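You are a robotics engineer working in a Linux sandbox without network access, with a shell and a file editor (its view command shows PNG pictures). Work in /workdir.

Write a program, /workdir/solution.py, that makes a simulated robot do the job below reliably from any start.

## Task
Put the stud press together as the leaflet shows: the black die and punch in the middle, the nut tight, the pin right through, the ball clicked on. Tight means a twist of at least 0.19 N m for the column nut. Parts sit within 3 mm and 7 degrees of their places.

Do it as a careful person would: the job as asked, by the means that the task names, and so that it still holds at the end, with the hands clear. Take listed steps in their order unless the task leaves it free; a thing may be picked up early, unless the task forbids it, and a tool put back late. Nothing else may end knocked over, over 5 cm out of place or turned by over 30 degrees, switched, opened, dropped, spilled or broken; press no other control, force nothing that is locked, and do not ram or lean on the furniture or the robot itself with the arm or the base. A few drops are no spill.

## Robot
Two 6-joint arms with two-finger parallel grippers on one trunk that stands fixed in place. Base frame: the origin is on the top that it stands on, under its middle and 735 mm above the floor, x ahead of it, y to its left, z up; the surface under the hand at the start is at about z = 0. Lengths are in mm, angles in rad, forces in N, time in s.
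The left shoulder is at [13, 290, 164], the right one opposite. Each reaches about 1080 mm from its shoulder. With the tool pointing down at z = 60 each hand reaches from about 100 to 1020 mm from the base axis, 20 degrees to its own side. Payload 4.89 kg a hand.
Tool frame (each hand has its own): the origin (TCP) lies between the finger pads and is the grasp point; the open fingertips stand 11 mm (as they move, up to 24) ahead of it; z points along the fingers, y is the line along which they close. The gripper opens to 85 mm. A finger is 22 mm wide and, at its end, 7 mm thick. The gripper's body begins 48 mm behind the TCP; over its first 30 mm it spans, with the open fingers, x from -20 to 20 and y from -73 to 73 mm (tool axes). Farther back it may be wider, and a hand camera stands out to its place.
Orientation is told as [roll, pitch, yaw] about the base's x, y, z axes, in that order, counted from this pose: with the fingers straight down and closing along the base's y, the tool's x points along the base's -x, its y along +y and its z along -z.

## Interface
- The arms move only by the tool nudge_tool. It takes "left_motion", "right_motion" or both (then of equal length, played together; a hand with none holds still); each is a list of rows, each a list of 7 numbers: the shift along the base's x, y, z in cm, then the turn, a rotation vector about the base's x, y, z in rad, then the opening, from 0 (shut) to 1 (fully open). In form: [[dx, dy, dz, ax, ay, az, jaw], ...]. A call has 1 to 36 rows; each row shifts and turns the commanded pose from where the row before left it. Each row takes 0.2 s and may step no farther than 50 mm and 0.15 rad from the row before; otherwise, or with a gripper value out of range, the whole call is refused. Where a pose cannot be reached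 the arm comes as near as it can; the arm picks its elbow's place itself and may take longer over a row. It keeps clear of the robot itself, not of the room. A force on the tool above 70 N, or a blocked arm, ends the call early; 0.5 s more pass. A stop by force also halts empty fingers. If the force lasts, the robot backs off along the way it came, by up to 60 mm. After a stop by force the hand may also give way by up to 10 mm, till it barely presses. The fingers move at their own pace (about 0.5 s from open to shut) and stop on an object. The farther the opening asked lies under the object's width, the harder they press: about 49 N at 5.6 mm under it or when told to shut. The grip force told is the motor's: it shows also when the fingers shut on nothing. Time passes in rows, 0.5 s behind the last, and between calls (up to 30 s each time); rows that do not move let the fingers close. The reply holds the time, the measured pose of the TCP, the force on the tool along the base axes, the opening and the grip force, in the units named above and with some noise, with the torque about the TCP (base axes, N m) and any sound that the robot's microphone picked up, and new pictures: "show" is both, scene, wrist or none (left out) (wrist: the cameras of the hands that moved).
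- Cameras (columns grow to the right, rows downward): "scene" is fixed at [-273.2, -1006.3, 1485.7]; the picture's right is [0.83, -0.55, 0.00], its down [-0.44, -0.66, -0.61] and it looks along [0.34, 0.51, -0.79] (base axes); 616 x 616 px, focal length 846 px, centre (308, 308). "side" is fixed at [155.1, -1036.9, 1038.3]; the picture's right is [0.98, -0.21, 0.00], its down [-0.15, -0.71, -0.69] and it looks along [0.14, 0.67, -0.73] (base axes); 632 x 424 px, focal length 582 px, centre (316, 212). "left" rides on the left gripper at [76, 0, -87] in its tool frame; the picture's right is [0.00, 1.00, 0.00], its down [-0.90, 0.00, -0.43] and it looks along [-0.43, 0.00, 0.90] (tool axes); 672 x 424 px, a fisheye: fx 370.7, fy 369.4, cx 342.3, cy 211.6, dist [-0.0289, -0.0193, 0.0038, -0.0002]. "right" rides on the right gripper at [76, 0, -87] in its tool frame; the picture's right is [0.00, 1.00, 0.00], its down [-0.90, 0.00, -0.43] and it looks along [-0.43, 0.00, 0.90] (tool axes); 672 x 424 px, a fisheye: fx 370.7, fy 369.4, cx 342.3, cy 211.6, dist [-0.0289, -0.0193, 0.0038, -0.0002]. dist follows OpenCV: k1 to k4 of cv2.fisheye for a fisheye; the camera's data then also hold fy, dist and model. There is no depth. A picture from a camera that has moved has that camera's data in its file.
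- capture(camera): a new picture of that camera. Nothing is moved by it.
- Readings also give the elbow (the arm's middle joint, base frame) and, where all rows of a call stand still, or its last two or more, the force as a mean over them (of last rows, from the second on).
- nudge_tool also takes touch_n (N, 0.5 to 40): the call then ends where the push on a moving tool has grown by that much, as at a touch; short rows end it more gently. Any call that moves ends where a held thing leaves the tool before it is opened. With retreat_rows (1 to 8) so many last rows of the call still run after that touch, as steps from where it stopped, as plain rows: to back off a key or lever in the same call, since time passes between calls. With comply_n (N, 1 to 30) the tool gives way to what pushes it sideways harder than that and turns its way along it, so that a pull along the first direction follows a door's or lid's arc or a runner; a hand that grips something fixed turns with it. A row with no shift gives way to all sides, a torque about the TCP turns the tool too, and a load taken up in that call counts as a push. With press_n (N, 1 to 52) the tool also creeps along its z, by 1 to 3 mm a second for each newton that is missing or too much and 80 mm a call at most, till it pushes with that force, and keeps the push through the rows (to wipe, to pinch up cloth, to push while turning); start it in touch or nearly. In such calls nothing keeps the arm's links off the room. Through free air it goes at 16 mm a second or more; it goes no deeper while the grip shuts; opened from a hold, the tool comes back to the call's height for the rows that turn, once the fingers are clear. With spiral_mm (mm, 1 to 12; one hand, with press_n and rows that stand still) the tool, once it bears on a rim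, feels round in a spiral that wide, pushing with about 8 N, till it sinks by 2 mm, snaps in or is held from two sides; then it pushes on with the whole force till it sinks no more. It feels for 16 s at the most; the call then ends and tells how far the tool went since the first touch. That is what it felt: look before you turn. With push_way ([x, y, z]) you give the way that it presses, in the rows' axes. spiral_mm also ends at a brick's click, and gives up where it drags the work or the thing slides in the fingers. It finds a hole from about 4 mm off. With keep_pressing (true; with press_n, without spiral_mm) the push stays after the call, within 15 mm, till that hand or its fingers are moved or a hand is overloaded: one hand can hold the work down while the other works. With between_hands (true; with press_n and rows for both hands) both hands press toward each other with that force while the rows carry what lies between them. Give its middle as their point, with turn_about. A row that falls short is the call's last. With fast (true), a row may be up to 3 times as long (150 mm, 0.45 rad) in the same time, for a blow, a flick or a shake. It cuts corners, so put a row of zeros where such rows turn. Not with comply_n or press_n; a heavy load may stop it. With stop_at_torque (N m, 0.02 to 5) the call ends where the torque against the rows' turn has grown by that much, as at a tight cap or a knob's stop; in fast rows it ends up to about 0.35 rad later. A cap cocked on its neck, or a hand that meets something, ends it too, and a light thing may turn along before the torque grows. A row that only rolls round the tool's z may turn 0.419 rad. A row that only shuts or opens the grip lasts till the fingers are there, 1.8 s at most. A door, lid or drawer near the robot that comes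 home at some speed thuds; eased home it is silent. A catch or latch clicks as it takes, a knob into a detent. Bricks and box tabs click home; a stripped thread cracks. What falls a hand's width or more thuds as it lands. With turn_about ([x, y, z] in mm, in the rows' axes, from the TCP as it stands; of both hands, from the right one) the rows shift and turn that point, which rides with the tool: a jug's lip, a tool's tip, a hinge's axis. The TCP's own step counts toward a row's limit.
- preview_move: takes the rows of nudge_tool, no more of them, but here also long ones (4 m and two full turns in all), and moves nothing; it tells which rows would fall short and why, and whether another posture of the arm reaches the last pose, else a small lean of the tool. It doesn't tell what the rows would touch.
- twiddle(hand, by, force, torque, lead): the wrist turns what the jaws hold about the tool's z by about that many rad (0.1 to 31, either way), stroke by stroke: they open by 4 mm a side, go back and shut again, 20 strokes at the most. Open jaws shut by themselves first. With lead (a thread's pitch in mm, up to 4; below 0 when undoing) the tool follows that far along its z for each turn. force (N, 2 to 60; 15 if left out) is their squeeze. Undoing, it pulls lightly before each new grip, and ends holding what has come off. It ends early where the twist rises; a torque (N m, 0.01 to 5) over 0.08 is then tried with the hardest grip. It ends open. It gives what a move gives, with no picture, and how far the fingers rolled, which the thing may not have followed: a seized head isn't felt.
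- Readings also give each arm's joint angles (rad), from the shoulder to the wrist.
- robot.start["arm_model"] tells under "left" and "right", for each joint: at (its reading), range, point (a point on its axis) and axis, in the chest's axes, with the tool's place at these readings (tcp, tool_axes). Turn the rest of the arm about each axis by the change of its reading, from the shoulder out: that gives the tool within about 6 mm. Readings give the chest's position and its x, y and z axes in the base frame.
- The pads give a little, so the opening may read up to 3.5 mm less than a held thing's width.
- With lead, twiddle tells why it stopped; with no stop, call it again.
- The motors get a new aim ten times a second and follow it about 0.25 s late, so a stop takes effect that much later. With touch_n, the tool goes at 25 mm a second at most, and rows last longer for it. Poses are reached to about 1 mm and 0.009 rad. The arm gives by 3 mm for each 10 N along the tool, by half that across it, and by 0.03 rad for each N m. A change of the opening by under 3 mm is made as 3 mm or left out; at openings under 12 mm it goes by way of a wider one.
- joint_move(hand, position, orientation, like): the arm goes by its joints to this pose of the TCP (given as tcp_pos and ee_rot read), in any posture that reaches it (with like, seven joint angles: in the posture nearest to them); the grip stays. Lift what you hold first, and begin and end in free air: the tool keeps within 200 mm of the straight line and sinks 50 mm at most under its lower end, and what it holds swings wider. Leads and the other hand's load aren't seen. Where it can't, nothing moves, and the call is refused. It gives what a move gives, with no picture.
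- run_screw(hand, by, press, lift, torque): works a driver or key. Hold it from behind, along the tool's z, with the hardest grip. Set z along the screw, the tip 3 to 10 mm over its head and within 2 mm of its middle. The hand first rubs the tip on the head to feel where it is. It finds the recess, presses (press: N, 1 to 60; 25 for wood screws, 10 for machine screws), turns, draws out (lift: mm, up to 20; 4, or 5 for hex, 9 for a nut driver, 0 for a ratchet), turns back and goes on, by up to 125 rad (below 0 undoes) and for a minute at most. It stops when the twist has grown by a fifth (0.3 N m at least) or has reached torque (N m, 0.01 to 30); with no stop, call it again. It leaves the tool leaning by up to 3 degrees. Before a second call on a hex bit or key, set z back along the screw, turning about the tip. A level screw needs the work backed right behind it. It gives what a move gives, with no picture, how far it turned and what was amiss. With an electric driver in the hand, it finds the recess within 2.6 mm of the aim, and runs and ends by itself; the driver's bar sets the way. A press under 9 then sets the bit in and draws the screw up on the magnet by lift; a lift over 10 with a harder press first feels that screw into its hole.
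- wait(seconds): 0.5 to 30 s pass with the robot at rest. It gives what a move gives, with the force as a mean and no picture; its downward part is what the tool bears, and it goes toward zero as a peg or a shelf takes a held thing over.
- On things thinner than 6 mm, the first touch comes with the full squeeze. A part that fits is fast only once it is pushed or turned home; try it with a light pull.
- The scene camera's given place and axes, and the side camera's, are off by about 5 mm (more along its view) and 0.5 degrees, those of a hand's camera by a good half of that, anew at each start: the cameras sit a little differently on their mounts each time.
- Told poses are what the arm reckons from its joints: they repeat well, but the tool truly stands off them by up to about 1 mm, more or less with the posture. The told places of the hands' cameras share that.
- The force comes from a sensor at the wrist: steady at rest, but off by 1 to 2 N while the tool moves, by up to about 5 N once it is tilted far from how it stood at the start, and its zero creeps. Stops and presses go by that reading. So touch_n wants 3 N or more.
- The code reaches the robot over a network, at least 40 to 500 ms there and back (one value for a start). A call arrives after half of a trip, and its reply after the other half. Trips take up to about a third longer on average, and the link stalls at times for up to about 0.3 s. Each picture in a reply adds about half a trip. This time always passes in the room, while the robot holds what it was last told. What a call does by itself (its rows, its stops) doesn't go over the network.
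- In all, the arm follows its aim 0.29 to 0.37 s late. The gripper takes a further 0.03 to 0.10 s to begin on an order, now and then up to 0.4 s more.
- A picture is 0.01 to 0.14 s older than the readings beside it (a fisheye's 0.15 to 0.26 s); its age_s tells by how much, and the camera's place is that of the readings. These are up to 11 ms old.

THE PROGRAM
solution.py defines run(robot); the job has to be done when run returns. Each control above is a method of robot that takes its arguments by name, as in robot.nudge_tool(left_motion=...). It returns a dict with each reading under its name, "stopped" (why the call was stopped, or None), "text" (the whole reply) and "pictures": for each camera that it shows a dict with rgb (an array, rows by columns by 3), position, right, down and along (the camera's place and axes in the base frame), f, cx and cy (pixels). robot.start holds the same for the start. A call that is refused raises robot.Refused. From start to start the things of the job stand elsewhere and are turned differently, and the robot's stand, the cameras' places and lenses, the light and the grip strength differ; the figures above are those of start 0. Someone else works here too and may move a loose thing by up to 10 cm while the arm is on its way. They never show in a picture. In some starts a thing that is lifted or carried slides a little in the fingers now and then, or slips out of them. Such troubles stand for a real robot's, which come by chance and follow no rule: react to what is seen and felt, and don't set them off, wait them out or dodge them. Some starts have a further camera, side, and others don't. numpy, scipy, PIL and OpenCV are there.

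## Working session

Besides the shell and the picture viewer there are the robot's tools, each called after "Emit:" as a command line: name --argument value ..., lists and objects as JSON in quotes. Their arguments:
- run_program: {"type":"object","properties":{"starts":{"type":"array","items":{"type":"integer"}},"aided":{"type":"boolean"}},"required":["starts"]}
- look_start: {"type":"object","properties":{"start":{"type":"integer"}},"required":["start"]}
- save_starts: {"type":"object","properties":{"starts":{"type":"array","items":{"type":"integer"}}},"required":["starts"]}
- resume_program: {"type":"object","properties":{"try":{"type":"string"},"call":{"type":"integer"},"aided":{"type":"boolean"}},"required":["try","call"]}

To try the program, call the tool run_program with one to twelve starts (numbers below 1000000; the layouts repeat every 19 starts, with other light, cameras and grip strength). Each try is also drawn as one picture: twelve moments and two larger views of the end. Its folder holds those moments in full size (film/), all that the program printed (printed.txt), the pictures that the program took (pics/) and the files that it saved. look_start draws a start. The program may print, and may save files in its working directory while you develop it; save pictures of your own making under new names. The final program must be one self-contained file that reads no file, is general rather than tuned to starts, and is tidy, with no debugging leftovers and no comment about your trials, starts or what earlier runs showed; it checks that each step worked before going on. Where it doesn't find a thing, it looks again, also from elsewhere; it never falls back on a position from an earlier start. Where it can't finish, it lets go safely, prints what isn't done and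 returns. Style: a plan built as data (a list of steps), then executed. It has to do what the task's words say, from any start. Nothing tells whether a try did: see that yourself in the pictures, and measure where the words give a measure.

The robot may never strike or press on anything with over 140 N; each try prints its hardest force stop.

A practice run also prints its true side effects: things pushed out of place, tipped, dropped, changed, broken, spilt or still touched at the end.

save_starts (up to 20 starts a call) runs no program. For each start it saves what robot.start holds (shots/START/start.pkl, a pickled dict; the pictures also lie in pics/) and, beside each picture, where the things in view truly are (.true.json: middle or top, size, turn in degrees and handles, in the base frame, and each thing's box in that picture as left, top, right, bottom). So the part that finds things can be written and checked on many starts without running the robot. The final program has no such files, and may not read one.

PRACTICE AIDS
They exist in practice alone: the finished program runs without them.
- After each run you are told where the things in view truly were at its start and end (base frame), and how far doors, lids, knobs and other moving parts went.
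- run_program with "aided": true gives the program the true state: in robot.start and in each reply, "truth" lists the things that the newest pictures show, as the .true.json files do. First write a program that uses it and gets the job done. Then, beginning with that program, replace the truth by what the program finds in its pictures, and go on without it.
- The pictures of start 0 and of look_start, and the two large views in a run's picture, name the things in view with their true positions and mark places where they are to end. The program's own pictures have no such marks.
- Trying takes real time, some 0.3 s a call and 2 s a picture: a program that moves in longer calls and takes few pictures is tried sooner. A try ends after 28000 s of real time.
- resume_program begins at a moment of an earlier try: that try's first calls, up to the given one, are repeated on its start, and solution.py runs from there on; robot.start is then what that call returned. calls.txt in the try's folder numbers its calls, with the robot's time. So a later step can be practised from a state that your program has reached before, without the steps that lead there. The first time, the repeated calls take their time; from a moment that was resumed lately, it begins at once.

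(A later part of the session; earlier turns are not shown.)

```bash
cd /workdir && cat src/b_models.py && cat dev/D.py dev/v.py dev/mkresume.py dev/x_log.py
```

```text
# ---------------------------------------------------------------- the kit
# The bench frame stands on the table under the middle die seat: x towards the column, y to the left, z up.
# Each part's own frame is turned like the bench frame once the part is fitted.

BOARD_TOP = 11.0
STATIONS = (52.0, 0.0, -52.0)
COLUMN_X, PIVOT_X, HANDLE_X = 112.7, 56.0, -24.5
HOLDER_ROWS = (-170, -235, -300)
SIDES = (-1, 1)

BASE_SHAPE = Shape(
    [box((-29.5, 138.8), (-98.9, 98.9), (BOARD_TOP, 28), "green"),
     box((COLUMN_X - 17.3, COLUMN_X + 17.3), (-17.3, 17.3), (28, 87), "green"),
     box((COLUMN_X - 9.6, COLUMN_X + 9.6), (-9.6, 9.6), (87, 153.5)),
     post((153.5, 175), 3.9, at=(COLUMN_X, 0))]
    + [post((28, 44.5), 13.9, at=(0, y)) for y in STATIONS]
    + [post((28, 45), 2.6, at=(33, 72 * side)) for side in SIDES],
    [((0, y, 44.5), Z, 4.6) for y in STATIONS], spacing=4)
BOARD = Shape([box((-140, 190), (-420, 420), (0, BOARD_TOP))], spacing=20)
HOLDERS = Bulk.of(
    [post((BOARD_TOP, top), radius, at=(x, y)) for y in HOLDER_ROWS
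     for x, radius, top in ((-110, 11.8, 26), (-49.5, 4, 21), (10, 11.8, 41))]
    + [box((x - 2.7, x + 2.7), (-334, -304), (BOARD_TOP, 29)) for x in (97.4, 112.3)]
    + [box((100, 110), (-334, -304), (BOARD_TOP, 23)), box((98, 112), (-360, -351), (BOARD_TOP, 16.5))]
    + [box((-36, 4), (y - 2.8, y + 2.8), (BOARD_TOP, 19)) for y in (337, 352.5)]
    + [box((x - 3, x + 3), (228, 290), (BOARD_TOP, 19)) for x in (-110, -90)])
ROOM = Bulk.of([
    box((-420, 440), (-680, 630), (-50, 0)),  # table
    box((432, 900), (-1500, 1500), (-50, 1500)),  # wall ahead
    box((-1500, 900), (622, 1000), (-50, 1500)),  # wall to the left
    box((370, 440), (-1500, -520), (120, 260)),  # window sill
    box((-115, 230), (-820, -553), (0, 90))])  # bin
LEAFLET_FACE = Shape([beam((223, 0, 3), (376, 0, 269), 0.5, 212)], spacing=12)
LEAFLET_PLAY = 110.0  # how far to either side it may stand
CAMERA_POLE = Bulk.of([post((0, 90), 52), box((-80, 85), (-35, 35), (75, 130)), rod((10, 0, 120), (-190, 0, 900), 30)])


def leaflet_bulk(play):
    """The leaflet and its prop, wider by `play` on each side."""
    return Bulk.of([beam((231, 0, -4), (387, 0, 266), 18, 217 + play), box((290, 440), (-217 - play, 217 + play), (0, 110))])


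def die_shape(paint):
    return Shape([post((0, 14), 4.0, paint), post((14, 25.6), 10.6, paint)], spacing=2)


def punch_shape(paint):
    return Shape([post((0, 52), 4.1, paint), post((52, 63.6), 9.5, paint)], spacing=2)


FENCE_SHAPE = Shape([box((-7, 7), (-85.8, 85.8), (0, 33.5), "grey")],
                    [((0, 72 * side, z), Z, 3.1) for side in SIDES for z in (0, 33.5)], spacing=3)
HEAD_SHAPE = Shape(
    [box((-13.9, 13.9), (-69.8, 69.8), (0, 14.8), "grey"),
     box((13.9, COLUMN_X - 17.9), (-17.7, 17.7), (0, 14.8), "grey"),
     box((44.1, 71.6), (-10.3, 10.3), (14.8, 51.2), "grey")]
    + [post((14.8, 18), 11.4, "grey", at=(0, y)) for y in STATIONS]
    + [box((44.1, 71.6), (10.3 * side, 18.3 * side), (14.8, 72.6), "grey") for side in SIDES]
    + [box((COLUMN_X - 17.9, COLUMN_X + 17.9), (10.7 * side, 17.9 * side), (0, 69.3), "grey") for side in SIDES]
    + [box((COLUMN_X + 10.7 * side, COLUMN_X + 17.9 * side), (-10.7, 10.7), (0, 69.3), "grey") for side in SIDES],
    [((0, y, 18), Z, 9.2) for y in STATIONS] + [((PIVOT_X, 18.3 * side, 60.8), Y, 4.4) for side in SIDES], spacing=3)
WASHER_SHAPE = Shape([post((0, 6.4), 16.6, "black")], [((0, 0, z), Z, 4.2) for z in (0, 6.4)], spacing=2)
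NUT_SHAPE = Shape([post((0, 4.8), 8.3, "grey"), post((4.8, 14.6), 15.2, "grey")],
                  [((0, 0, z), Z, 4.1) for z in (0, 14.6)], spacing=2)
SPRING_SHAPE = Shape([post((1.7, 21.7), 8.0, "blue"), post((0, 23.4), 6.0, "blue")], spacing=2, ribbed=True)
LEVER_SHAPE = Shape(
    [box((-7.2, 7.2), (-65.1, 65.1), (0, 12.3), "red"), box((7.2, 66.7), (-8.8, 8.8), (0, 17.7), "red"),
     rod((10, 0, 16), (HANDLE_X, 0, 59.5), 5, "red"), post((59.5, 79), 5, "red", at=(HANDLE_X, 0)),
     post((79, 92.3), 4.1, at=(HANDLE_X, 0))],
    [((PIVOT_X, 8.8 * side, 9.2), Y, 4.0) for side in SIDES], spacing=3)
PIN_SHAPE = Shape([post((0, 42), 3.8), post((42, 59.5), 10.1, "yellow")], spacing=2)
KNOB_RADIUS, KNOB_FLAT = 15.5, 13.3  # from the ball's centre to its skin, and to the flat round its hole
KNOB_SHAPE = Shape([ball((0, 0, KNOB_FLAT), KNOB_RADIUS, "black")], spacing=2)


def leaning(*angles):
    """Directions that lean from z by these angles."""
    return [(math.sin(angle), 0, math.cos(angle)) for angle in angles]


def half_turn(axis, about):
    return turned(np.eye(4), turn(np.pi * axis), np.array(about, float))


def pinches(across, width, *centres):
    """Places where the fingers can take a part, as (middle, closing direction, width)."""
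    return [(np.array(centre, float), across, width) for centre in centres]


def girths(width, *heights):
    return pinches(X, width, *(Z * height for height in heights))


@dataclass(eq=False)
class Kind:
    """A sort of part.  `rests` and `falls` are its directions that may point up: as laid out, and after a fall."""
    name: str
    shape: Shape
    paint: str
    rests: list
    falls: list
    pinches: list  # the best first
    round: bool = True  # it is the same however it is turned about its z
    twins: tuple = ()  # other turns that leave it the same

    @cached_property
    def symmetries(self):
        spins = np.arange(0, 2 * np.pi, np.pi / 12) if self.round else [0]
        return np.array([twin @ pose(rotation=turn(Z * spin)) for twin in (np.eye(4), *self.twins) for spin in spins])

    def apart(self, one, other):
        """How far points of the part lie from each other in these two poses."""
        ends = self.shape.centre + self.shape.radius * (np.array([Z, -Z]) if self.round else np.array([X, -X, Y, -Y, Z]))
        return min(norm(apply(one, ends) - apply(other @ twin, ends)).max() for twin in (np.eye(4), *self.twins))

    @cached_property
    def probes(self):
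        return self.shape.skin[::1 + len(self.shape.skin) // 700]

    def gaps(self, placing, others, points=None):
        """How far points of the part's skin are from the others; a thin stem may stand in anything round."""
        points = self.probes if points is None else points
        others = others.near(apply(placing, self.shape.centre), self.shape.radius + 15)
        distances = others.distances(apply(placing, points))
        distances[np.ix_(~others.flat[:, 0, 0], (norm(points[:, :2]) < 5) & self.round)] = 1e3
        return distances.min(0, initial=30)

    def overlaps(self, placing, others):
        points, normals, _ = self.shape.faces
        return self.gaps(placing, others, (points - 2.5 * normals)[::5]).min() < -1.5

    def misfit(self, placing, others):
        """How far the part, in this pose, would be from resting on the others without tipping."""
        gaps = self.gaps(placing, others)
        outside = (self.probes - self.probes.mean(0)) @ placing[:3, :3].T @ circle(12).T > -2
        drop = np.where(outside, gaps[:, None], 30).min(0).max() - max(gaps.min(), 0)
        # Upside down, a round part looks much as it would with its stem sunk into the board or the table.
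        sunk = -self.gaps(placing, others[others.centre[:, 0, 2] < BOARD_TOP]).min() * self.round
        return abs(gaps.min()) + 0.7 * max(0, drop - 3) + 5 * max(0, sunk - 2.5)


UP, OVER = (0, 0, 1), (0, 0, -1)
BASE = Kind("base", BASE_SHAPE, "green", [UP], [], [], False)
BRASS_DIE, BLACK_DIE = (
    Kind(f"{name} die", die_shape(paint), paint, [UP, *leaning(1.12, 1.57)], [OVER], girths(21.2, 20, 22.5) + girths(8, 5))
    for name, paint in (("brass", "yellow"), ("black", "black")))
BRASS_PUNCH, BLACK_PUNCH = (
    Kind(f"{name} punch", punch_shape(paint), paint, [UP, *leaning(1.47)], [OVER, *leaning(1.25, 1.7)],
         girths(19, 57, 60) + girths(8.2, 30))
    for name, paint in (("brass", "yellow"), ("black", "black")))
FENCE = Kind(
    "fence", FENCE_SHAPE, "grey", [UP, (0, 0.1, 1), (1, 0, 0), (1, 0.1, 0)], [(0, 0.3, 1), (1, 0.3, 0)],
    pinches(X, 14, (0, 0, 22), (0, 26, 22)) + pinches(Z, 33.5, (0, 32, 16.75), (0, 68, 16.75)), False,
    (half_turn(X, (0, 0, 16.75)), half_turn(Y, (0, 0, 16.75)), half_turn(Z, (0, 0, 0))))
HEAD = Kind(
    "head", HEAD_SHAPE, "grey", [UP],
    [OVER, (-1, 0, 0), (0.7, 0, -0.7), *map(tuple, Z + 0.13 * circle(6)),
     *((x, y * side, z) for side in SIDES for x, y, z in ((0, 0.77, -0.64), (-0.41, 0.91, 0)))],
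    pinches(Y, 36.6, (58, 0, 56), (58, 0, 14)), False)
WASHER = Kind("washer", WASHER_SHAPE, "black", [UP, *leaning(0.4)], leaning(0.8, 1.57), girths(33.2, 3.2),
              twins=(half_turn(X, (0, 0, 3.2)),))
NUT = Kind("nut", NUT_SHAPE, "grey", [UP, *leaning(0.32, 0.62, 0.94)], [OVER, *leaning(1.57, 2.7)],
           girths(30, 9.7) + pinches(Z, 14.6, (5, 0, 7.3)))
SPRING = Kind("spring", SPRING_SHAPE, "blue", [UP, *leaning(1.57)], leaning(0.5, 1.05), girths(16, 15, 19),
              twins=(half_turn(X, (0, 0, 11.7)),))
LEVER = Kind(
    "lever", LEVER_SHAPE, "red", [UP, *map(tuple, Z + 0.25 * circle(6))],
    [(0.94, 0, 0.35), (-0.65, 0, -0.76), (-1, 0, 0),
     *((x, y * side, z) for side in SIDES for x, y, z in ((-0.5, 0.59, -0.63), (0.44, 0.76, -0.47), (-0.69, 0.73, 0)))],
    pinches(Y, 17.6, (25, 0, 10), (52, 0, 9)) + pinches(X, 14.4, (0, 32, 6), (0, -32, 6)), False)
PIN = Kind("pin", PIN_SHAPE, "yellow", leaning(1.57, 1.42), [OVER, *leaning(1.15, 1.9)], girths(20.2, 52) + girths(7.6, 22))
KNOB = Kind("ball", KNOB_SHAPE, "black", [UP], [],
            [(Z * KNOB_FLAT, np.array(across), 30.8) for across in leaning(1.57, 1.37, 1.77, 1.17, 1.97, 1.0, 2.14)])


def fingertip(width):
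    """How far the fingertips stand ahead of the TCP at this opening."""
    return math.sqrt(57.15 ** 2 - (width / 2 - 4.9) ** 2) - 32.3


@lru_cache(maxsize=None)
def gripper(width):
    """The hand in its tool frame, opened to this width: (the fingers' ends, the rest)."""
    tip, inner, ends = fingertip(width), width / 2, []
    rest = [box((-16, 16), (-34, 34), (-100, -48)), post((-200, -94), 38), box((-56, -30), (-18, 18), (-119, -79)),
            beam((36, 0, -122), (70, 0, -104), 6, 12), beam((88, 0, -112), (76, 0, -88), 14, 22)]
    for side in SIDES:
        ends += [box((-11, 11), (side * inner, side * (inner + 7.3)), (tip - 37, tip)),
                 box((-11, 11), (side * (inner + 7.3), side * (inner + 12.5)), (tip - 37, tip - 7))]
        knuckle = np.array([0, side * (51 + 0.09 * width), -63 - 0.29 * width])
        rest += [box((-14, 14), (side * (inner + 1), side * (inner + 15)), (tip - 46, tip - 31)),
                 box((-14.5, 14.5), (side * (inner + 7), side * (inner + 31)), (tip - 60, tip - 43)),
                 beam((0, side * (inner + 24), tip - 52), knuckle, 17, 9),
                 beam(knuckle, (0, side * 28, -85), 17, 10),
                 beam((0, side * (inner + 7), tip - 44), (0, side * 13, -75), 19.5, 6)]
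    return Shape(ends, spacing=4), Shape(rest, spacing=9)
from S import *
class FakeArm:
    def __init__(s,name,mount): s.name=name; s.mount=mount; s.tint=None
def loadview(f,arm):
    d=pickle.load(open(f,'rb')); v=View.__new__(View)
    for k in ('rgb','told','focal','centre','lens','size'): setattr(v,k,d[k])
    v.screen=Bulk(*d['screen']); v.arm=arm[d['hand']]; v.camera=v.told@v.arm.mount; v.name=os.path.basename(f)[:-4]; v.data=d
    return v
def loadrun(d):
    arms={}
    for h in HANDS:
        m,bench=pickle.load(open(f'{d}/{h}.pkl','rb')); arms[h]=FakeArm(h,m)
    return [loadview(f,arms) for f in sorted(glob.glob(d+'/v[0-9]*.pkl'))],bench
def sheet(ims,cols,out):
    h=max(i.shape[0] for i in ims); w=max(i.shape[1] for i in ims)
    M=np.zeros(((len(ims)+cols-1)//cols*h,cols*w,3),np.uint8)
    for k,i in enumerate(ims): M[k//cols*h:k//cols*h+i.shape[0],k%cols*w:k%cols*w+i.shape[1]]=i if i.ndim==3 else i[...,None]
    cv2.imwrite(out,M)
def plain(v,sc=1,mask=False):
    im=(255*(v.rgb[...,::-1]/255.)**0.75)
    if mask: im=im*(0.5+0.5*v.free[...,None])
    im=cv2.resize(im.astype(np.uint8)[::-1,::-1],None,fx=sc,fy=sc,interpolation=cv2.INTER_AREA)
    cv2.putText(im,v.name,(3,12),0,0.45,(0,255,255),1); return im
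def overlay(v,items,others=CAMERA_POLE,size=300,margin=14,label='',dots=True,gamma=0.7,around=None):
    uv=np.concatenate([v.project(apply(T,sh.outline(apply(inverse(T),v.eye))[0] if others is CAMERA_POLE else Trace(v,sh,T,others).points)) for sh,T in items])
    al=np.concatenate([v.project(apply(T,sh.skin)) for sh,T in (around or items)])
    c=(al.min(0)+al.max(0))/2; half=(al.max(0)-al.min(0)).max()/2+margin; sc=size/2/half
    M=np.array([[-sc,0,size/2+sc*c[0]],[0,-sc,size/2+sc*c[1]]])
    im=cv2.warpAffine((255*(v.rgb[...,::-1]/255.)**gamma).astype(np.uint8),M,(size,size),flags=cv2.INTER_CUBIC)
    if dots:
        for p in uv@M[:,:2].T+M[:,2]: cv2.circle(im,(int(p[0]*16),int(p[1]*16)),12,(255,0,255),-1,cv2.LINE_AA,4)
    cv2.putText(im,label or v.name,(3,12),0,0.42,(0,255,255),1)
    return im
RUNS=[3,4,5,7,8,9,12,13,17,18]
def truth(r): return pickle.load(open(f'../runs/013_start{r}/truth.pkl','rb'))
def fixed(b): return (BASE_SHAPE.bulk+BOARD.bulk+HOLDERS+ROOM).at(b)+CAMERA_POLE
KINDS={'stud die':BRASS_DIE,'eyelet die':BLACK_DIE,'stud punch':BRASS_PUNCH,'eyelet punch':BLACK_PUNCH,'return spring':SPRING,'column nut':NUT,'thick washer':WASHER,'handle ball':KNOB,'press head':HEAD,'press lever':LEVER,'edge fence':FENCE,'pivot pin':PIN}
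def prep(r):
    vs,b=loadrun(f'../runs/013_start{r}'); F=fixed(b)
    g=apply(b,np.array([(x,y,11) for x in range(-130,180,15) for y in range(-400,400,15)]))
    for h in HANDS:
        m=[v for v in vs if v.arm.name==h and 'base' in v.name]
        m[0].arm.tint=np.median(np.concatenate([v.sample(v.rgb,v.project(g[v.shows(g,F)])) for v in m]),0)
    for v in vs: v.screen=v.screen+ROOM[1:].at(b)+CAMERA_POLE
    return vs,b,F
def judge(finds,T):
    out=[]
    for t in T:
        k=KINDS[t['name']]; c=[(norm(apply(f[2],k.shape.centre)-t['centre']),i) for i,f in enumerate(finds) if f[1] is k]
        if not c: out.append((k.name,None)); continue
        d,i=min(c); f=finds[i]; tilt=math.degrees(angle_between(f[2][:3,2],Z))
        if k.twins: tilt=min(tilt,180-tilt)
        dy=0
        if not k.round and t['tilt']<45: m=180 if k is FENCE else 360; dy=(math.degrees(heading(f[2][:3,0]))-90-t['yaw']+m/2)%m-m/2
        out.append((k.name,d,0 if k is KNOB else tilt-t['tilt'],dy,f[0],f,t))
    return out
KBYNAME={k.name:k for k in [BASE]+list(KINDS.values())}
def lv(run,n):
    f=glob.glob(f'../runs/{run}/v{n:03d}_*.pkl')[0]; d=pickle.load(open(f,'rb')); v=View.__new__(View)
    for k in ('told','focal','centre','lens','size','camera'): setattr(v,k,d[k])
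    v.rgb=cv2.imdecode(d['png'],1); st=d['state']; a=[a for a in st['arms'] if a[0]==d['hand']][0]
    v.arm=FakeArm(a[0],a[1]); v.arm.tint=a[2]; v.arm.aim=a[3]; v.arm.opening=a[4]; v.arm.tool=a[6]; v.load=a[5]
    v.screen=Bulk(*d['screen']); v.name=os.path.basename(f)[:-4]; v.data=d; v.state=st; v.bench=st['bench']
    v.parts=[(KBYNAME[p[0]],)+tuple(p[1:]) for p in st['parts']]
    v.truth=d['truth']
    return v
def things_of(v,*but):
    return sum([p[0].shape.bulk.at(p[1]) for i,p in enumerate(v.parts) if not(p[2] or p[3] or i in but or p[0] in but)],(BOARD.bulk+HOLDERS+ROOM+(Bulk(*v.state['leaflet']) if 'leaflet' in v.state else ROOM[:0])).at(v.bench)+CAMERA_POLE)
def held(v):
    p=v.parts[v.load]; return p[0],v.arm.tool@p[2][0]
class FR:
    def __init__(s,n): s.start=pickle.load(open(f'../shots/{n%19}/start.pkl','rb'))
def put(arm,T,width=None):
    arm.reply=dict(arm.reply); arm.reply[arm.name+'_tcp_pos']=T[:3,3].tolist(); arm.reply[arm.name+'_ee_rot']=Rotation.from_matrix(T[:3,:3]@DOWN).as_euler('xyz').tolist(); arm.aim=T
    if width is not None: arm.reply[arm.name+'_width']=width; arm.opening=width
def restore(st,n):
    cell=Cell(FR(n)); cell.bench=st['bench']; cell.surveyed=True; cell.leaflet=Bulk(*st['leaflet']) if 'leaflet' in st else leaflet_bulk(0).at(pose(Y*40))
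    cell.parts=[Part(KBYNAME[k],P,g and Grip(g[0],g[1],g[2],0,True),l,f) for k,P,g,l,f in st['parts']]
    for arm,(nm,m,t,aim,op,load,tool) in zip(cell.arms,st['arms']):
        arm.mount,arm.tint=m,t; put(arm,tool,op); arm.aim=aim; arm.load=cell.parts[load] if load else None
    return cell
class Mock:
    """kinematic stand-in for the robot"""
    class Refused(Exception): pass
    def __init__(s,cell): s.cell=cell; s.start=cell.robot.start; s.rows=0; s.T={a.name:a.aim for a in cell.arms}; s.w={a.name:a.opening for a in cell.arms}
    def nudge_tool(s,**k):
        for a in s.cell.arms:
            for r in k.get(a.name+'_motion',[]):
                T=s.T[a.name]; s.T[a.name]=pose(T[:3,3]+np.array(r[:3])*10,turn(r[3:6])@T[:3,:3]); s.w[a.name]=max(r[6]*85,getattr(s,'grasp',0)); s.rows+=1
            if a.load: s.w[a.name]=a.load.grip.width
        rep=dict(stopped=None,text='',pictures={},clock=s.rows*.2)
        for h,T in s.T.items():
            rep.update({h+'_tcp_pos':T[:3,3].tolist(),h+'_ee_rot':Rotation.from_matrix(T[:3,:3]@DOWN).as_euler('xyz').tolist(),h+'_width':s.w[h],h+'_wrist_force':[0,0,0]})
        return rep
def mock(cell):
    m=Mock(cell); cell.robot=m
    for a in cell.arms: a.robot=m
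    return m
"""v.py run n1 n2 ... [-m margin] [-s size] [-at x,y,z] : crops around the held part / given point, with model dots"""
from D import *
import argparse
ap=argparse.ArgumentParser(); ap.add_argument('items',nargs='+'); ap.add_argument('-m',type=float,default=90); ap.add_argument('-s',type=int,default=400); ap.add_argument('-c',type=int,default=4)
ap.add_argument('-at'); ap.add_argument('-full',action='store_true'); ap.add_argument('-dots',action='store_true'); ap.add_argument('-t'); a=ap.parse_args()
ims=[]
for it in a.items:
    if 'start' in it: run=it; continue
    v=lv(run,int(it)); lab=run.split('_')[1][5:]+' '+v.name
    if a.t and v.truth: print(lab,[(t['name'].split()[0],[int(x) for x in t['centre']],t['tilt']) for t in v.truth if any(w in t['name'] for w in a.t.split(','))])
    if a.full: v.name=lab; ims.append(plain(v,a.s/672)); continue
    if a.at: P=apply(v.bench,[float(x) for x in a.at.split(',')])
    elif v.load: k,T=held(v); P=apply(T,k.shape.centre)
    else: P=apply(v.arm.tool,(0,0,55))
    items=[(p[0].shape,p[1]) for p in v.parts if not p[2] and not p[3]]+([(held(v)[0].shape,held(v)[1])] if v.load else [])
    ims.append(overlay(v,items,things_of(v),size=a.s,margin=a.m,dots=a.dots,label=lab,around=[(Shape([ball((0,0,0),1)],spacing=.5),pose(P))],gamma=.8))
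sheet(ims,min(a.c,len(ims)),'../tmp/o.png')
"""python3 dev/mkresume.py RUN VIEW : builds solution.py that goes on from the state saved with that view; prints the call number"""
import sys,glob,pickle,base64,os
sys.path.insert(0,'/workdir/dev'); import build
run,n=sys.argv[1],int(sys.argv[2])
st=pickle.load(open(glob.glob(f'/workdir/runs/{run}/v{n:03d}_*.pkl')[0],'rb'))['state']
hook='''
import base64 as _b64
_ST=_pk.loads(_b64.b64decode(%r))
_KN={k.name:k for k in KIT+[BASE]}
def get_bearings(cell):
    st=_ST; cell.bench=st['bench']; cell.surveyed=True; cell.leaflet=Bulk(*st['leaflet'])
    cell.parts=[Part(_KN[k],P,g and Grip(g[0],g[1],g[2],0,True),l,f or None) for k,P,g,l,f in st['parts']]
    for step in PLAN:
        c=[p for p in cell.parts if p.kind is step.kind and p.fitted is True]
        if c and any(p.fitted and p.kind is step.on for p in cell.parts):
            p=min(c,key=lambda p:norm((p.pose-step.home(cell))[:3,3]))
            if norm((p.pose-step.home(cell))[:3,3])<20: p.fitted=step
    for p in cell.parts: p.setbacks=int(not p.fitted)
    for arm,(nm,m,t,aim,op,load,tool) in zip(cell.arms,st['arms']):
        arm.mount,arm.tint=m,t; arm.load=cell.parts[load] if load else None
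    _S['skip']=True
_sv=survey
def survey(*a,**k):
    if _S.pop('skip',0): return
    return _sv(*a,**k)
_co2=carry_out
def carry_out(c,s):
    if any(p.fitted is s for p in c.parts): return True
    if _S.get('count',0)>=%d: return False
    _S['count']=_S.get('count',0)+1
    return _co2(c,s)
'''%(base64.b64encode(pickle.dumps(st)),int(sys.argv[3]) if len(sys.argv)>3 else 99)
open('/workdir/solution.py','w').write(build.source()+'\n\n'+open('/workdir/dev/x_log.py').read()+hook)
print('call',st['calls'])
# ---- development hooks
import pickle as _pk, time as _t, traceback as _tb, functools as _ft, resource as _rs
_S=dict(n=0,cell=None,calls=0,depth=0)
def _f(x):
    if isinstance(x,np.ndarray): return str(np.round(x[:3,3] if x.shape==(4,4) else x,1).tolist()).replace(', ',' ')
    if isinstance(x,(float,np.floating)): return '%.2f'%x
    return str(x)
def log(*a):
    c=_S['cell']; clock=max(arm.reply['clock'] for arm in c.arms) if c else 0
    open('log.txt','a').write('%5.0f #%d '%(clock,_S['calls'])+' '.join(_f(x) for x in a)+'\n')
def _state():
    c=_S['cell']
    return dict(leaflet=list(vars(c.leaflet).values()),bench=c.bench,parts=[(p.kind.name,p.pose,p.grip and (p.grip.hold,p.grip.width,p.grip.cost),p.lost,bool(p.fitted)) for p in c.parts],
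        arms=[(a.name,a.mount,a.tint,a.aim,a.opening,a.load and c.parts.index(a.load),a.tool) for a in c.arms],calls=_S['calls'])
def _save(view,tag):
    _S['n']+=1; name='v%03d_%s.pkl'%(_S['n'],tag.replace(' ','_'))
    _pk.dump(dict(png=cv2.imencode('.png',view.rgb)[1],told=view.told,camera=view.camera,focal=view.focal,centre=view.centre,lens=view.lens,size=view.size,hand=view.arm.name,
        screen=list(vars(view.screen).values()),state=_state(),truth=view.arm.reply.get('truth')),open(name,'wb')); return name[:4]
_view=Cell.view
def _v(self,arm):
    v=_view(self,arm); v.tag=_save(v,[f.name for f in _tb.extract_stack() if f.name in('find_base','get_bearings','survey','examine','examine_ball','pick_up','hand_over','inspect_ball','line_up','second_look','come_over','look_over','fit_in','screw_down','carry_out')][-1]+'_'+_S.get('kind','')); return v
Cell.view=_v
def _wrap(name,after=None,before=None):
    f=globals()[name]
    @_ft.wraps(f)
    def g(*a,**k):
        t=_t.process_time(); b=before(*a,**k) if before else None
        try: r=f(*a,**k)
        except (Setback,Missing,Undone) as e: log('!!',name,str(e)[:100]); raise
        except Exception: log('CRASH',_tb.format_exc()); raise
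        if after: log(name,*after(r,b,*a,**k),'cpu%.1f'%(_t.process_time()-t))
        return r
    globals()[name]=g
_tilt=lambda T:round(math.degrees(angle_between(T[:3,2],Z)))
_lean=lambda T:round(math.degrees(angle_between(T[:3,2],-Z)))
def _b(cell,T): return inverse(cell.bench)@T
_wrap('get_bearings',lambda r,b,c:(c.bench,heading(c.bench[:3,0])*1e3,*[a.mount for a in c.arms]))
_wrap('survey',lambda r,b,c,*a,**k:[' '.join('%s%s/%d'%(p.kind.name.replace('brass ','').replace('black ','b'),str(p.middle.round().astype(int).tolist()).replace(', ',' '),_tilt(p.pose)) for p in c.parts if not p.fitted)])
_wrap('find_leaflet',lambda r,b,c,v:(c.leaflet.centre[0,0],c.leaflet.half[0,0,1]-217))
_idf=identify
def identify(w,*a,**k):
    r=_idf(w,*a,**k); _S['score']=[round(float(f[0]),2) for f in r]; return r
_wrap('examine',lambda r,b,c,p:(p.kind.name,[v.tag for v in r],p.middle,'moved',norm(p.middle-b),'tilt',_tilt(p.pose),_S.get('score')),lambda c,p:p.middle)
_wrap('examine_ball',lambda r,b,c,p,v,e:(len(v),-p.pose[:3,2]))
_wrap('choose_pick',lambda r,b,c,p,s:('NONE',) if r is None else (r[0].name,'lean',_lean(r[2]),'w',r[1].width,'cost',r[1].cost,'mid',apply(r[1].hold,p.kind.shape.centre),'rel',_lean(r[1].hold)))
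_wrap('reach_in',lambda r,b,arm,tool,p:('corr',b,'miss',(arm.tool-tool)[:3,3],arm.reply['stopped'] or ''),lambda arm,tool,p:(tool-backed(arm.aim,-STANDOFF))[:3,3])
_wrap('pick_up',lambda r,b,c,p,a,g,t:('width',a.width,'F',a.force))
_wrap('hand_over',lambda r,b,c,g,s:(r.name,'width',r.width,r.tool,_lean(r.tool)))
_wrap('inspect_ball',lambda r,b,c,a:(r,(-a.load.grip.hold[:3,2]*100).round()))
_wrap('shove_out',lambda r,b,c,p:(p.kind.name,r,b,p.middle),lambda c,p:p.middle)
_wrap('put_down',lambda r,b,c,a:(a.tool,))
def _hold(r,b,c,a,v):
    h=a.load.grip.hold; k=a.load.kind
    return v.tag,'d',apply(h,k.shape.centre)-apply(b,k.shape.centre),'rot',np.degrees(rotvec_of(h[:3,:3]@b[:3,:3].T))[1],'sup',edge_support(k.shape,a.tool@h,[v],c.things())
_wrap('measure_hold',_hold,lambda c,a,v:a.load.grip.hold)
_wrap('line_up',lambda r,b,c,a,s:('drift',_S['drift'],'short',r[1],'lean',_lean(r[0]),'yaw',a.yaw_of(r[0])))
_dr=drift
def drift(c,v,p):
    r=_dr(c,v,p); _S['drift']=np.r_[apply(r,p.pose[:3,3])-p.pose[:3,3],heading(r[:3,0])*1e3]; return r
_lu=line_up
def line_up(c,a,s):
    r=_lu(c,a,s); _S['goal']=r[0]; _S['way']=s.way_in(c); return r
_mv=Arm.move
def _m(self,*g,**k):
    r=_mv(self,*g,**k)
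    if ('touch_n' in k or 'press_n' in k) and _tb.extract_stack()[-2].name in('fit_in','click_on','shove_out'):
        log('   ','spiral' if 'spiral_mm' in k else 'press' if 'press_n' in k else 'touch','off',(self.tool-_S.get('goal',0))[:3,3],'F',self.force,'w',self.width,(r or '')[:60],self.reply.get('heard') or '')
    return r
Arm.move=_m
_sc=Arm.screw
def _s(self,*a):
    r=_sc(self,*a); log('    screw',self.tool,self.reply['stopped'],self.reply[self.name+'_joint angles'][-1],repr(self.reply['text'][:330])); return r
Arm.screw=_s
_wrap('fit_in')
_lk=likeness
def likeness(*a):
    r=_lk(*a); _S['like']=r; _S['likepose']=a[1]; return r
_wrap('is_seated',lambda r,b,c,p,s,v:(p.kind.name,r,[x.tag for x in v],'like',_S['like'],'off',(_S['likepose']-p.pose)[:3,3],'drift',_S['drift']),lambda *a:_S.update(like=0.))
_ri=reach_in
def reach_in(*a):
    _S['prelike']=_S.get('like'); log('    like',_S.get('like')); return _ri(*a)
for _n in('screw_down','click_on','seek','make_ready','carry_out','withdraw'): _wrap(_n)
_co=carry_out
def carry_out(c,s):
    _S['kind']=s.kind.name; k=[i for i,x in enumerate(PLAN) if x is s][0]; _pk.dump(_state(),open('state%02d.pkl'%k,'wb'))
    log('== STEP',k,s.kind.name,'rss',_rs.getrusage(0).ru_maxrss//1024); return _co(c,s)
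class _R:
    def __init__(s,r): s._r=r
    def __getattr__(s,n):
        x=getattr(s._r,n)
        if n in('nudge_tool','twiddle','capture','preview_move','wait'):
            def g(**k):
                _S['calls']+=1; r=x(**k)
                if r.get('heard') : log('    heard',r['heard'])
                if r.get('stopped') and 'touch_n' not in k and 'press_n' not in k and n!='twiddle' or 'out of reach' in r.get('text',''): log('    STOP',r.get('stopped'),[r[h+'_joint angles'] for h in HANDS] if 'out of reach' in r['text'] else '',_tb.extract_stack()[-3].name)
                return r
            return g
        return x
_ci=Cell.__init__
def _c(self,robot): _ci(self,robot); _S['cell']=self
Cell.__init__=_c
_run=run
def run(robot):
    try: _run(_R(robot)); log('END')
    except Exception: log(_tb.format_exc()); raise
```

```bash
cd /workdir && tail -42 runs/031_start57/log.txt | cut -c1-260; echo; tail -22 runs/031_start58/log.txt | cut -c1-260
```

```text
  915 #255     touch off [0.2 0.1 -0.2] F [0.6 0.1 -1.3] w 17.90 stopped in row 16 (right hand): the force on the tool change 
  918 #257 is_seated lever True ['v106'] like 0.77 off [-0.1 -0.0 0.6] drift [0.1 0.1 -0.0 -0.7] cpu0.4
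  918 #257 == STEP 14 pin rss 322
  926 #259 examine pin ['v107', 'v108'] [447.4 -394.1 26.7] moved 2.72 tilt 90 [0.71] cpu1.9
  926 #259 choose_pick right lean 5 w 20.20 cost 0.47 mid [-26.2 0.0 18.6] rel 90 cpu0.3
  932 #261     like 0.73
  936 #263 reach_in corr [-0.1 0.4 -0.4] miss [0.7 0.1 0.1]  cpu0.0
  940 #265 pick_up width 20.70 F [1.1 -0.2 -1.2] cpu0.2
  944 #266 measure_hold v110 d [-0.8 0.9 0.0] rot 0.23 sup 0.70 cpu0.3
  944 #266 line_up drift [0.4 -0.1 0.3 -1.9] short 0.00 lean 0 yaw 1.57 cpu0.7
  952 #268     touch off [-0.2 0.8 -0.3] F [0.9 -1.6 0.3] w 20.30 stopped in row 26 (right hand): the force on the tool change 
  956 #270 is_seated pin True ['v111'] like 0.75 off [0.3 -0.9 0.5] drift [-0.1 0.5 -0.2 0.8] cpu0.3
  956 #270 == STEP 15 ball rss 322
  977 #275 examine ball ['v115', 'v116'] [626.2 355.2 15.9] moved 0.09 tilt 0 [0.91] cpu0.6
  977 #275 examine ball ['v115', 'v116'] [626.2 355.2 15.9] moved 54.71 tilt 0 [0.91] cpu2.0
  991 #278 examine_ball 5 [0.3 0.2 -0.9] cpu1.2
  991 #278 choose_pick left lean 7 w 30.80 cost 0.18 mid [-0.0 0.0 14.9] rel 15 cpu0.6
  996 #280     like 0.64
 1000 #282 reach_in corr [-1.5 -1.0 0.3] miss [0.3 -0.3 0.2]  cpu0.0
 1005 #284 pick_up width 32.80 F [-0.2 0.3 -0.7] cpu0.1
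 1005 #285 measure_hold v121 d [1.2 -0.9 0.1] rot -0.00 sup 0.84 cpu0.2
 1039 #294 inspect_ball True [-10.0 -10.0 99.0] cpu1.7
 1045 #295 measure_hold v124 d [-0.7 0.9 -0.4] rot -0.00 sup 0.89 cpu0.2
 1045 #295 line_up drift [1.3 1.4 -0.1 0.4] short 1.30 lean 8 yaw -1.05 cpu0.5
 1051 #299     touch off [-0.2 0.1 16.1] F [-0.1 -0.7 1.1] w 32.00 stopped in row 3 (left hand): the force on the tool changed  
 1054 #300     spiral off [-0.5 -0.4 7.4] F [0.0 0.5 0.4] w 32.00 stopped in row 3 (left hand): it sank and bears again, or is 
 1072 #301     spiral off [-1.5 -4.1 1.5] F [-1.9 1.0 11.2] w 31.60  
 1076 #303 is_seated ball False ['v125'] like 0.39 off [-1.4 1.4 1.6] drift [-0.7 -3.2 0.0 6.8] cpu0.2
 1087 #306 is_seated ball False ['v126', 'v127'] like 0.00 off [-1.4 1.4 0.3] drift [-1.1 -3.7 0.1 17.0] cpu0.4
 1116 #310 examine ball [] [321.0 -59.2 231.9] moved 0.00 tilt 0 [0.37] cpu9.8
 1156 #323 survey ball[356 4 71]/10 ball[338 -87 45]/0 cpu12.9
 1192 #327 examine ball [] [356.2 3.6 70.9] moved 0.00 tilt 10 [0.39] cpu6.5
 1221 #332 examine ball [] [337.7 -86.8 44.8] moved 0.00 tilt 0 [0.29] cpu6.8
 1254 #344 survey ball[355 -80 50]/10 ball[97 331 17]/0 cpu11.6
 1292 #348 examine ball [] [355.4 -79.7 49.8] moved 0.00 tilt 10 [0.33] cpu7.2
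 1310 #352 examine ball [] [97.2 330.7 17.2] moved 0.00 tilt 0 [0.19] cpu4.1
 1346 #364 survey ball[77 331 15]/0 ball[373 -29 83]/10 cpu11.8
 1372 #368 examine ball [] [77.5 330.7 14.9] moved 0.00 tilt 0 [0.23] cpu3.3
 1403 #373 examine ball [] [372.6 -29.5 83.4] moved 0.00 tilt 10 [0.25] cpu8.4
 1403 #373 !! seek the ball is nowhere to be seen
 1403 #373 !! carry_out the ball is nowhere to be seen
 1414 #375 END

  949 #267 examine_ball 5 [-0.0 0.1 -1.0] cpu1.3
  949 #267 choose_pick left lean 5 w 30.80 cost 0.27 mid [-0.0 0.0 17.9] rel 0 cpu0.6
  956 #269     like 0.95
  959 #271 reach_in corr [-0.1 0.6 0.3] miss [-0.0 0.0 -0.1]  cpu0.0
  964 #273 pick_up width 31.70 F [0.8 1.1 0.1] cpu0.2
  964 #274 measure_hold v116 d [-0.1 0.3 -0.2] rot -0.00 sup 0.87 cpu0.2
  980 #279 inspect_ball True [-5.0 -11.0 99.0] cpu1.2
  985 #280 measure_hold v118 d [-0.2 -0.5 -0.3] rot 0.00 sup 0.92 cpu0.2
  985 #280 line_up drift [-2.2 2.2 0.1 -4.3] short 1.30 lean 7 yaw -1.06 cpu0.5
  992 #284     touch off [0.8 -0.5 -0.2] F [1.4 1.4 1.3] w 31.70 stopped in row 11 (left hand): the force on the tool changed 
  995 #286 is_seated ball True ['v119'] like 0.94 off [0.4 -0.7 0.5] drift [-0.0 0.5 0.2 -6.0] cpu0.2
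 1002 #290     touch off [0.7 2.9 21.3] F [0.7 0.9 1.7] w 0.00 stopped in row 6 (left hand): the force on the tool changed  
 1002 #291     heard snap
 1005 #291     press off [1.0 1.3 18.9] F [-6.2 3.8 38.9] w 0.00  snap
 1011 #294     like 0.94
 1015 #296 reach_in corr [-1.2 0.8 0.6] miss [-0.4 0.5 0.0]  cpu0.0
 1020 #299 is_seated lever True ['v122'] like 0.65 off [-0.1 1.1 0.7] drift [-1.8 0.9 0.0 -4.2] cpu0.4
 1024 #300 is_seated fence True ['v123'] like 0.79 off [0.3 0.5 0.6] drift [-0.3 0.1 0.2 -2.9] cpu0.3
 1024 #300 is_seated lever True ['v123'] like 0.74 off [0.1 0.2 -0.8] drift [-1.7 1.7 -0.1 -3.2] cpu0.4
 1024 #300 is_seated pin True ['v123'] like 0.63 off [-1.0 0.0 -1.1] drift [-1.7 1.7 -0.1 -3.2] cpu0.4
 1024 #300 is_seated ball True ['v123'] like 0.86 off [0.3 -0.6 -0.7] drift [-1.6 2.5 -0.3 -8.9] cpu0.2
 1033 #302 END
```

```bash
cd /workdir && cat src/e_finder.py
```

```text
# ---------------------------------------------------------------- finding things

SURE, CLEAR = 0.42, 0.58  # the likeness from which a find is trusted at last, and from which it is trusted at once


class Volume:
    """What the views agree on in each cell of a box, outside the known things: level edges, and paints."""

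    def __init__(self, views, low, high, cell, paints, known):
        self.low, self.pitch = np.array(low, float), np.array([cell, cell, 2 * cell])
        self.counts = np.ceil((high - self.low) / self.pitch / [4, 4, 1]).astype(int) * [4, 4, 1]
        self.strides = np.array([1, self.counts[0], self.counts[0] * self.counts[1]])
        size = tuple(map(int, self.counts[:2]))
        sparse = [np.arange(1.5, count, 4) for count in size]
        floor = self.low + np.stack([*np.meshgrid(*sparse), np.zeros((len(sparse[1]), len(sparse[0])))], -1) * cell
        sums = np.zeros((3 + len(paints), *self.counts[::-1]), np.float32)
        for view in views:
            blur = max(0.7, 0.45 * cell * view.focal[0] / max(view.eye[2], norm(view.eye - floor).min()))
            image = np.dstack([view.colours(blur), view.free])
            for level, layer in enumerate(np.moveaxis(sums, 1, 0)):
                pixels = cv2.resize(view.project(floor + Z * level * self.pitch[2]).astype(np.float32), size)
                flat = view.sample(image, pixels)
                weight = cv2.erode(flat[..., 3], np.ones((3, 3)))
                left, top, width, height = cv2.boundingRect((weight > 0).astype(np.uint8))
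                if min(width, height) < 3:
                    continue
                window = np.s_[top:top + height, left:left + width]
                colours = np.ascontiguousarray(flat[window][..., :3])
                along, across = (cv2.Sobel(colours, cv2.CV_32F, *order, scale=1 / 8) for order in ((1, 0), (0, 1)))
                a, b, c = (np.einsum("...i,...i", *pair) for pair in ((along, along), (across, across), (along, across)))
                shares = [paint_share(colours, paint) for paint in paints]
                for total, term in zip(layer, [1, (a - b) / (a + b + 0.003), 2 * c / (a + b + 0.003), *shares]):
                    total[window] += weight[window] * term
        sums[1:] /= np.maximum(sums[0], 1.7)
        sums = sums.reshape(len(sums), -1)
        marked = np.flatnonzero(sum(abs(values) for values in sums[1:]) > 0.3)
        marked = marked[self.place(marked)[:, 2] > BOARD_TOP + 2]
        places = self.place(marked)
        for k in range(len(known.half)):
            sums[:, marked[known[k:k + 1].distance(places) < 1.5]] = 0
        self.edges, self.paints = sums[1:3], dict(zip(paints, sums[3:]))

    def place(self, cells):
        return self.low + np.asarray(cells)[..., None] // self.strides % self.counts * self.pitch

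    def search(self, shape, paint, up, headings, heights):
        """The best (merit, pose) for each heading, with the shape's `up` up and its lowest point within `heights`."""
        tilt = turn_onto(up, Z)
        template = Template(shape, paint, tuple(unit(up)))
        coloured = paint in self.paints
        evidence = self.paints.get(paint)
        anchor = template.painted[0] if coloured else template.edges[0]
        first, last = np.clip(np.round((np.add(heights, anchor[2] - template.foot) - self.low[2]) / self.pitch[2]), 0, None).astype(int)
        band = np.s_[first * self.strides[2]:(last + 1) * self.strides[2]]
        starts = band.start + np.flatnonzero((evidence[band] if coloured else np.hypot(*self.edges[:, band])) > 0.3)
        for angle in headings if len(starts) else ():
            spin, cells, merit = turn(Z * angle), starts, 0.0

            def read(values, points):
                offsets = np.round((points - anchor) @ spin.T / self.pitch).astype(int) @ self.strides
                return values.take(cells[:, None] + offsets, mode="clip")

            for chunk, keep in ((np.s_[:2], 0.25), (np.s_[2:8], 0.2), (np.s_[8:20], 0.2), (np.s_[20:], 1)):
                directions = 2 * (template.directions[chunk] + angle)
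                merit = merit - sum(read(values, template.edges[chunk]) @ (wave(directions) * template.level[chunk])
                                    for values, wave in zip(self.edges, (np.cos, np.sin)))
                if coloured:
                    merit = merit + (read(evidence, template.painted[chunk]) - 0.6 * read(evidence, template.halo[chunk])).sum(1)
                count = min(len(cells), max(150, int(keep * len(cells))))
                best = np.argpartition(-merit, count - 1)[:count]
                cells, merit = cells[best], merit[best]
            places, merit = self.place(cells[np.argsort(-merit)]), -np.sort(-merit)
            for _ in range(30 if len(headings) == 1 else 5):
                if not len(merit):
                    break
                yield merit[0] / Template.COUNT, pose(places[0] - spin @ anchor, spin @ tilt)
                apart = norm((places - places[0])[:, :2]) > 12
                places, merit = places[apart], merit[apart]


@lru_cache(maxsize=None)
class Template:
    """Samples of a shape as seen from above: on its edges, on its paint and just beside it."""
    COUNT = 60

    def __init__(self, shape, paint, up):
        tilt, pick = turn_onto(up, Z), np.random.default_rng(0).permutation

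        def some(count):
            return np.resize(pick(count), self.COUNT)

        points, tangents = (values @ tilt.T for values in shape.outline(shape.centre + 2000 * np.array(up)))
        level = np.flatnonzero(abs(tangents[:, 2]) < 0.8)
        odds = rarity(tangents[level])
        level = np.random.default_rng(0).choice(level, self.COUNT, len(level) < self.COUNT, odds / odds.sum())
        self.edges, self.directions = points[level], np.arctan2(tangents[level, 1], tangents[level, 0])
        self.level = norm(tangents[level, :2])
        points, normals, _ = shape.painted(paint)
        painted = points - 1.5 * normals
        self.painted = painted[some(len(painted))] @ tilt.T
        self.painted[0] = self.painted[(shape.bulk.distance(self.painted @ tilt) - 0.02 * self.painted[:, 2]).argmin()]
        halo = points + 6 * normals
        halo = halo[np.isinf(shape.bulk.hit(halo + 200 * np.array(up), -np.array([up]), -4))]
        self.halo, self.foot = halo[some(len(halo))] @ tilt.T, (shape.skin @ up).min()


def paint_support(shape, paint, placing, views, others):
    """How much of the shape's visible paint the views show where it should be."""
    faces = shape.painted(paint)
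    points, normals, owners = (values[::1 + len(values) // 200] for values in faces)
    points, normals = apply(placing, points), normals @ placing[:3, :3].T
    seen, sums = np.zeros((2, len(shape.solids)))
    for view in views:
        shown = (normals * unit(view.eye - points)).sum(1) > 0.3
        shown[shown] = view.shows(points[shown], others + shape.bulk.at(placing))
        np.add.at(seen, owners[shown], 1)
        np.add.at(sums, owners[shown], paint_share(view.shade(view.sample(view.soft, view.project(points[shown]))), paint))
    return math.exp(np.average(np.log((sums + 0.1) / (seen + 0.1)), weights=np.minimum(seen, 15))) if seen.any() else 0.0


def best_views(views, point, others, count=4):
    """The nearest few of the views that show the point, from directions well apart."""
    costs = {view: norm(view.eye - point) / 200 + norm(view.project(point) - view.centre) / 400
             for view in views if view.shows(point[None], others)[0]}
    chosen = []
    while costs and len(chosen) < count:
        chosen.append(min(costs, key=costs.get))
        costs = {view: cost + 2 * max(0, 0.6 - angle_between(view.eye - point, chosen[-1].eye - point))
                 for view, cost in costs.items() if view is not chosen[-1]}
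    return chosen


def likeness(kind, placing, views, others):
    """From 0 to 1, how well the views show a part of this kind in this pose."""
    return edge_support(kind.shape, placing, views, others) * math.sqrt(paint_support(kind.shape, kind.paint, placing, views, others))


def refine(kind, guess, views, others):
    """Fits the part to the views again and again while that makes it likelier; gives (likeness, kind, pose)."""
    scale = np.mean([view.focal[0] / norm(view.eye - apply(guess, kind.shape.centre)) for view in views])
    reach, best = scale * (2.5 + 0.04 * kind.shape.radius), (-1, kind, guess)
    for _ in range(3):
        placing = fit(kind.shape, best[2], views, others, (3, 3, 1.5, 0.1, 0.1, 0.1), np.geomspace(max(reach, 3), 1.6, 4))
        score = likeness(kind, placing, views, others) - 0.03 * max(0, kind.misfit(placing, others) - 1.5)
        gain, best = score - best[0], max(best, (score, kind, placing), key=lambda find: find[0])
        if gain < 0.02 or score < 0.2:
            break
    return best


def polish(find, views, others):
    """Tries the find end over end and, if it is doubtful, leaning or slid, for as long as that makes it likelier."""
    for _ in range(3):
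        score, kind, placing = find
        guesses = [placing @ half_turn(X, kind.pinches[0][0])] if kind.round and OVER in kind.falls else []
        if score < 0.72:
            guesses += [turned(placing, turn(0.17 * axis), apply(placing, kind.probes.mean(0))) for axis in circle(6)]
            guesses += [placing @ pose(Y * slide) for slide in (-30, -18, -8, 8, 18, 30) if kind is FENCE]
        find = max((refine(kind, guess, views, others) for guess in guesses), key=lambda find: find[0], default=find)
        if find[0] < score + 0.015:
            return score, kind, placing
    return find


def tumbled(kind, centre, others):
    """Every pose in which a small round part may lie with its middle over this spot."""
    for up in kind.rests + kind.falls:
        for angle in steps(np.pi, 2 * np.pi if abs(up[2]) == 1 else np.pi / 6):
            rotation = turn(Z * angle) @ turn_onto(up, Z)
            guess = pose(centre + Z * kind.shape.radius - rotation @ kind.shape.centre, rotation)
            for _ in range(3):
                guess = shifted(guess, -Z * kind.gaps(guess, others).min())
            yield guess


def second_thoughts(kind, finds, views, others):
    """Finds from trying every way to lie at the likeliest spots, for as long as none of them is clearly right."""
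    spots, best = [], max((score for score, _, _ in finds), default=0)
    for _, _, placing in sorted(finds, key=lambda find: -find[0]):
        centre = apply(placing, kind.shape.centre)
        if best < CLEAR and len(spots) < 4 and all(norm(centre - spot) > 12 for spot in spots):
            spots.append(centre)
            chosen = best_views(views, centre, others[:0], 3)
            for guess in tumbled(kind, centre, others) if len(chosen) > 1 else ():
                yield (find := refine(kind, guess, chosen, others))
                best = max(best, find[0])


def identify(wanted, views, low, high, others, cell, fallen=False, hints=(), effort=1):
    """Finds parts of the wanted kinds in a box; gives a list of (likeness, kind, pose), the surest first."""
    known = others.near((low + high) / 2, norm(high - low) / 2)
    volume = Volume(views, low, high, cell, sorted({kind.paint for kind in wanted} - {"grey"}), known)
    finds = [refine(kind, placing, views, others) for kind, placing in hints]
    for kind in dict.fromkeys(wanted):
        guesses, tries = [], 4 * effort * (1 + wanted.count(kind))
        for up in kind.rests + kind.falls * fallen:
            count = 1 if kind.round and abs(up[2]) == 1 else max(16, round(np.pi * kind.shape.radius / cell))
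            guesses += volume.search(kind.shape, kind.paint, up, steps(np.pi, 2 * np.pi / count), (-2, high[2] if fallen else 21))
        guesses.sort(key=lambda guess: -guess[0])
        rested = guesses[:2]
        for merit, guess in guesses[2:60 * tries]:
            sunk = kind.gaps(guess, others).min()
            if abs(sunk) < 11:
                guess = shifted(guess, -Z * sunk)
                rested.append((merit - 0.02 * abs(sunk) - 0.06 * kind.misfit(guess, others), guess))
            if len(rested) > 15 * tries:
                break
        tried = []
        for merit, guess in sorted(rested, key=lambda guess: -guess[0]):
            centre = apply(guess, kind.shape.centre)
            near = [other for other in tried if norm(apply(other, kind.shape.centre) - centre) < 0.5 * kind.shape.radius + 6]
            if len(near) >= 4 or any(kind.apart(guess, other) < 0.15 * kind.shape.radius + 6 for other in near):
                continue
            tried.append(guess)
            chosen = best_views(views, centre, others[:0])
            if len(chosen) > 1:
                finds.append(refine(kind, guess, chosen, others))
            if len(tried) >= tries:
                break
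        if fallen and kind.shape.radius < 20 and kind.falls:
            finds += second_thoughts(kind, [find for find in finds if find[1] is kind], views, others)
    chosen, wanted, standing = [], list(wanted), others[others.centre[:, 0, 2] > BOARD_TOP]
    for find in sorted(finds, key=lambda find: -find[0] - 0.002 * min(find[1].shape.radius, 40)):
        _, kind, placing = find
        if kind in wanted and not kind.overlaps(placing, sum((other.shape.bulk.at(at) for _, other, at in chosen), standing)):
            chosen.append(polish(find, best_views(views, apply(placing, kind.shape.centre), others[:0]), others))
            wanted.remove(kind)
    return chosen
```

```bash
cd /workdir/dev && python3 v.py 031_start57 124 125 126 127 128 129 130 -at=-24,0,215 -s 400 -m 110 -dots -t ball,lever,head,base; ls ../runs/031_start57/ | grep 'v12\|v13'
```

```text
57 v124_line_up_ball [('press', [404, -60, 123], 0), ('press', [363, -60, 185], 0), ('handle', [321, -63, 264], 12)]
57 v125_carry_out_ball [('press', [404, -60, 123], 0), ('press', [364, -63, 185], 0), ('handle', [322, -65, 233], 0)]
57 v126_second_look_ball [('press', [404, -60, 123], 0), ('press', [364, -63, 185], 0), ('handle', [322, -65, 233], 0)]
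57 v127_second_look_ball [('press', [404, -60, 123], 0), ('press', [364, -63, 185], 0), ('handle', [322, -65, 233], 0)]
57 v128_examine_ball [('press', [404, -60, 123], 0), ('press', [364, -63, 185], 0), ('handle', [322, -65, 233], 0)]
57 v129_examine_ball [('press', [404, -60, 123], 0), ('press', [364, -63, 185], 0), ('handle', [322, -65, 233], 0)]
57 v130_examine_ball [('press', [404, -60, 123], 0), ('press', [364, -63, 185], 0), ('handle', [322, -65, 233], 0)]
v120_pick_up_ball.pkl
v121_inspect_ball_ball.pkl
v122_inspect_ball_ball.pkl
v123_inspect_ball_ball.pkl
v124_line_up_ball.pkl
v125_carry_out_ball.pkl
v126_second_look_ball.pkl
v127_second_look_ball.pkl
v128_examine_ball.pkl
v129_examine_ball.pkl
v130_examine_ball.pkl
v131_examine_ball.pkl
v132_survey_ball.pkl
v133_survey_ball.pkl
v134_survey_ball.pkl
v135_survey_ball.pkl
v136_survey_ball.pkl
v137_survey_ball.pkl
v138_survey_ball.pkl
v139_survey_ball.pkl
```

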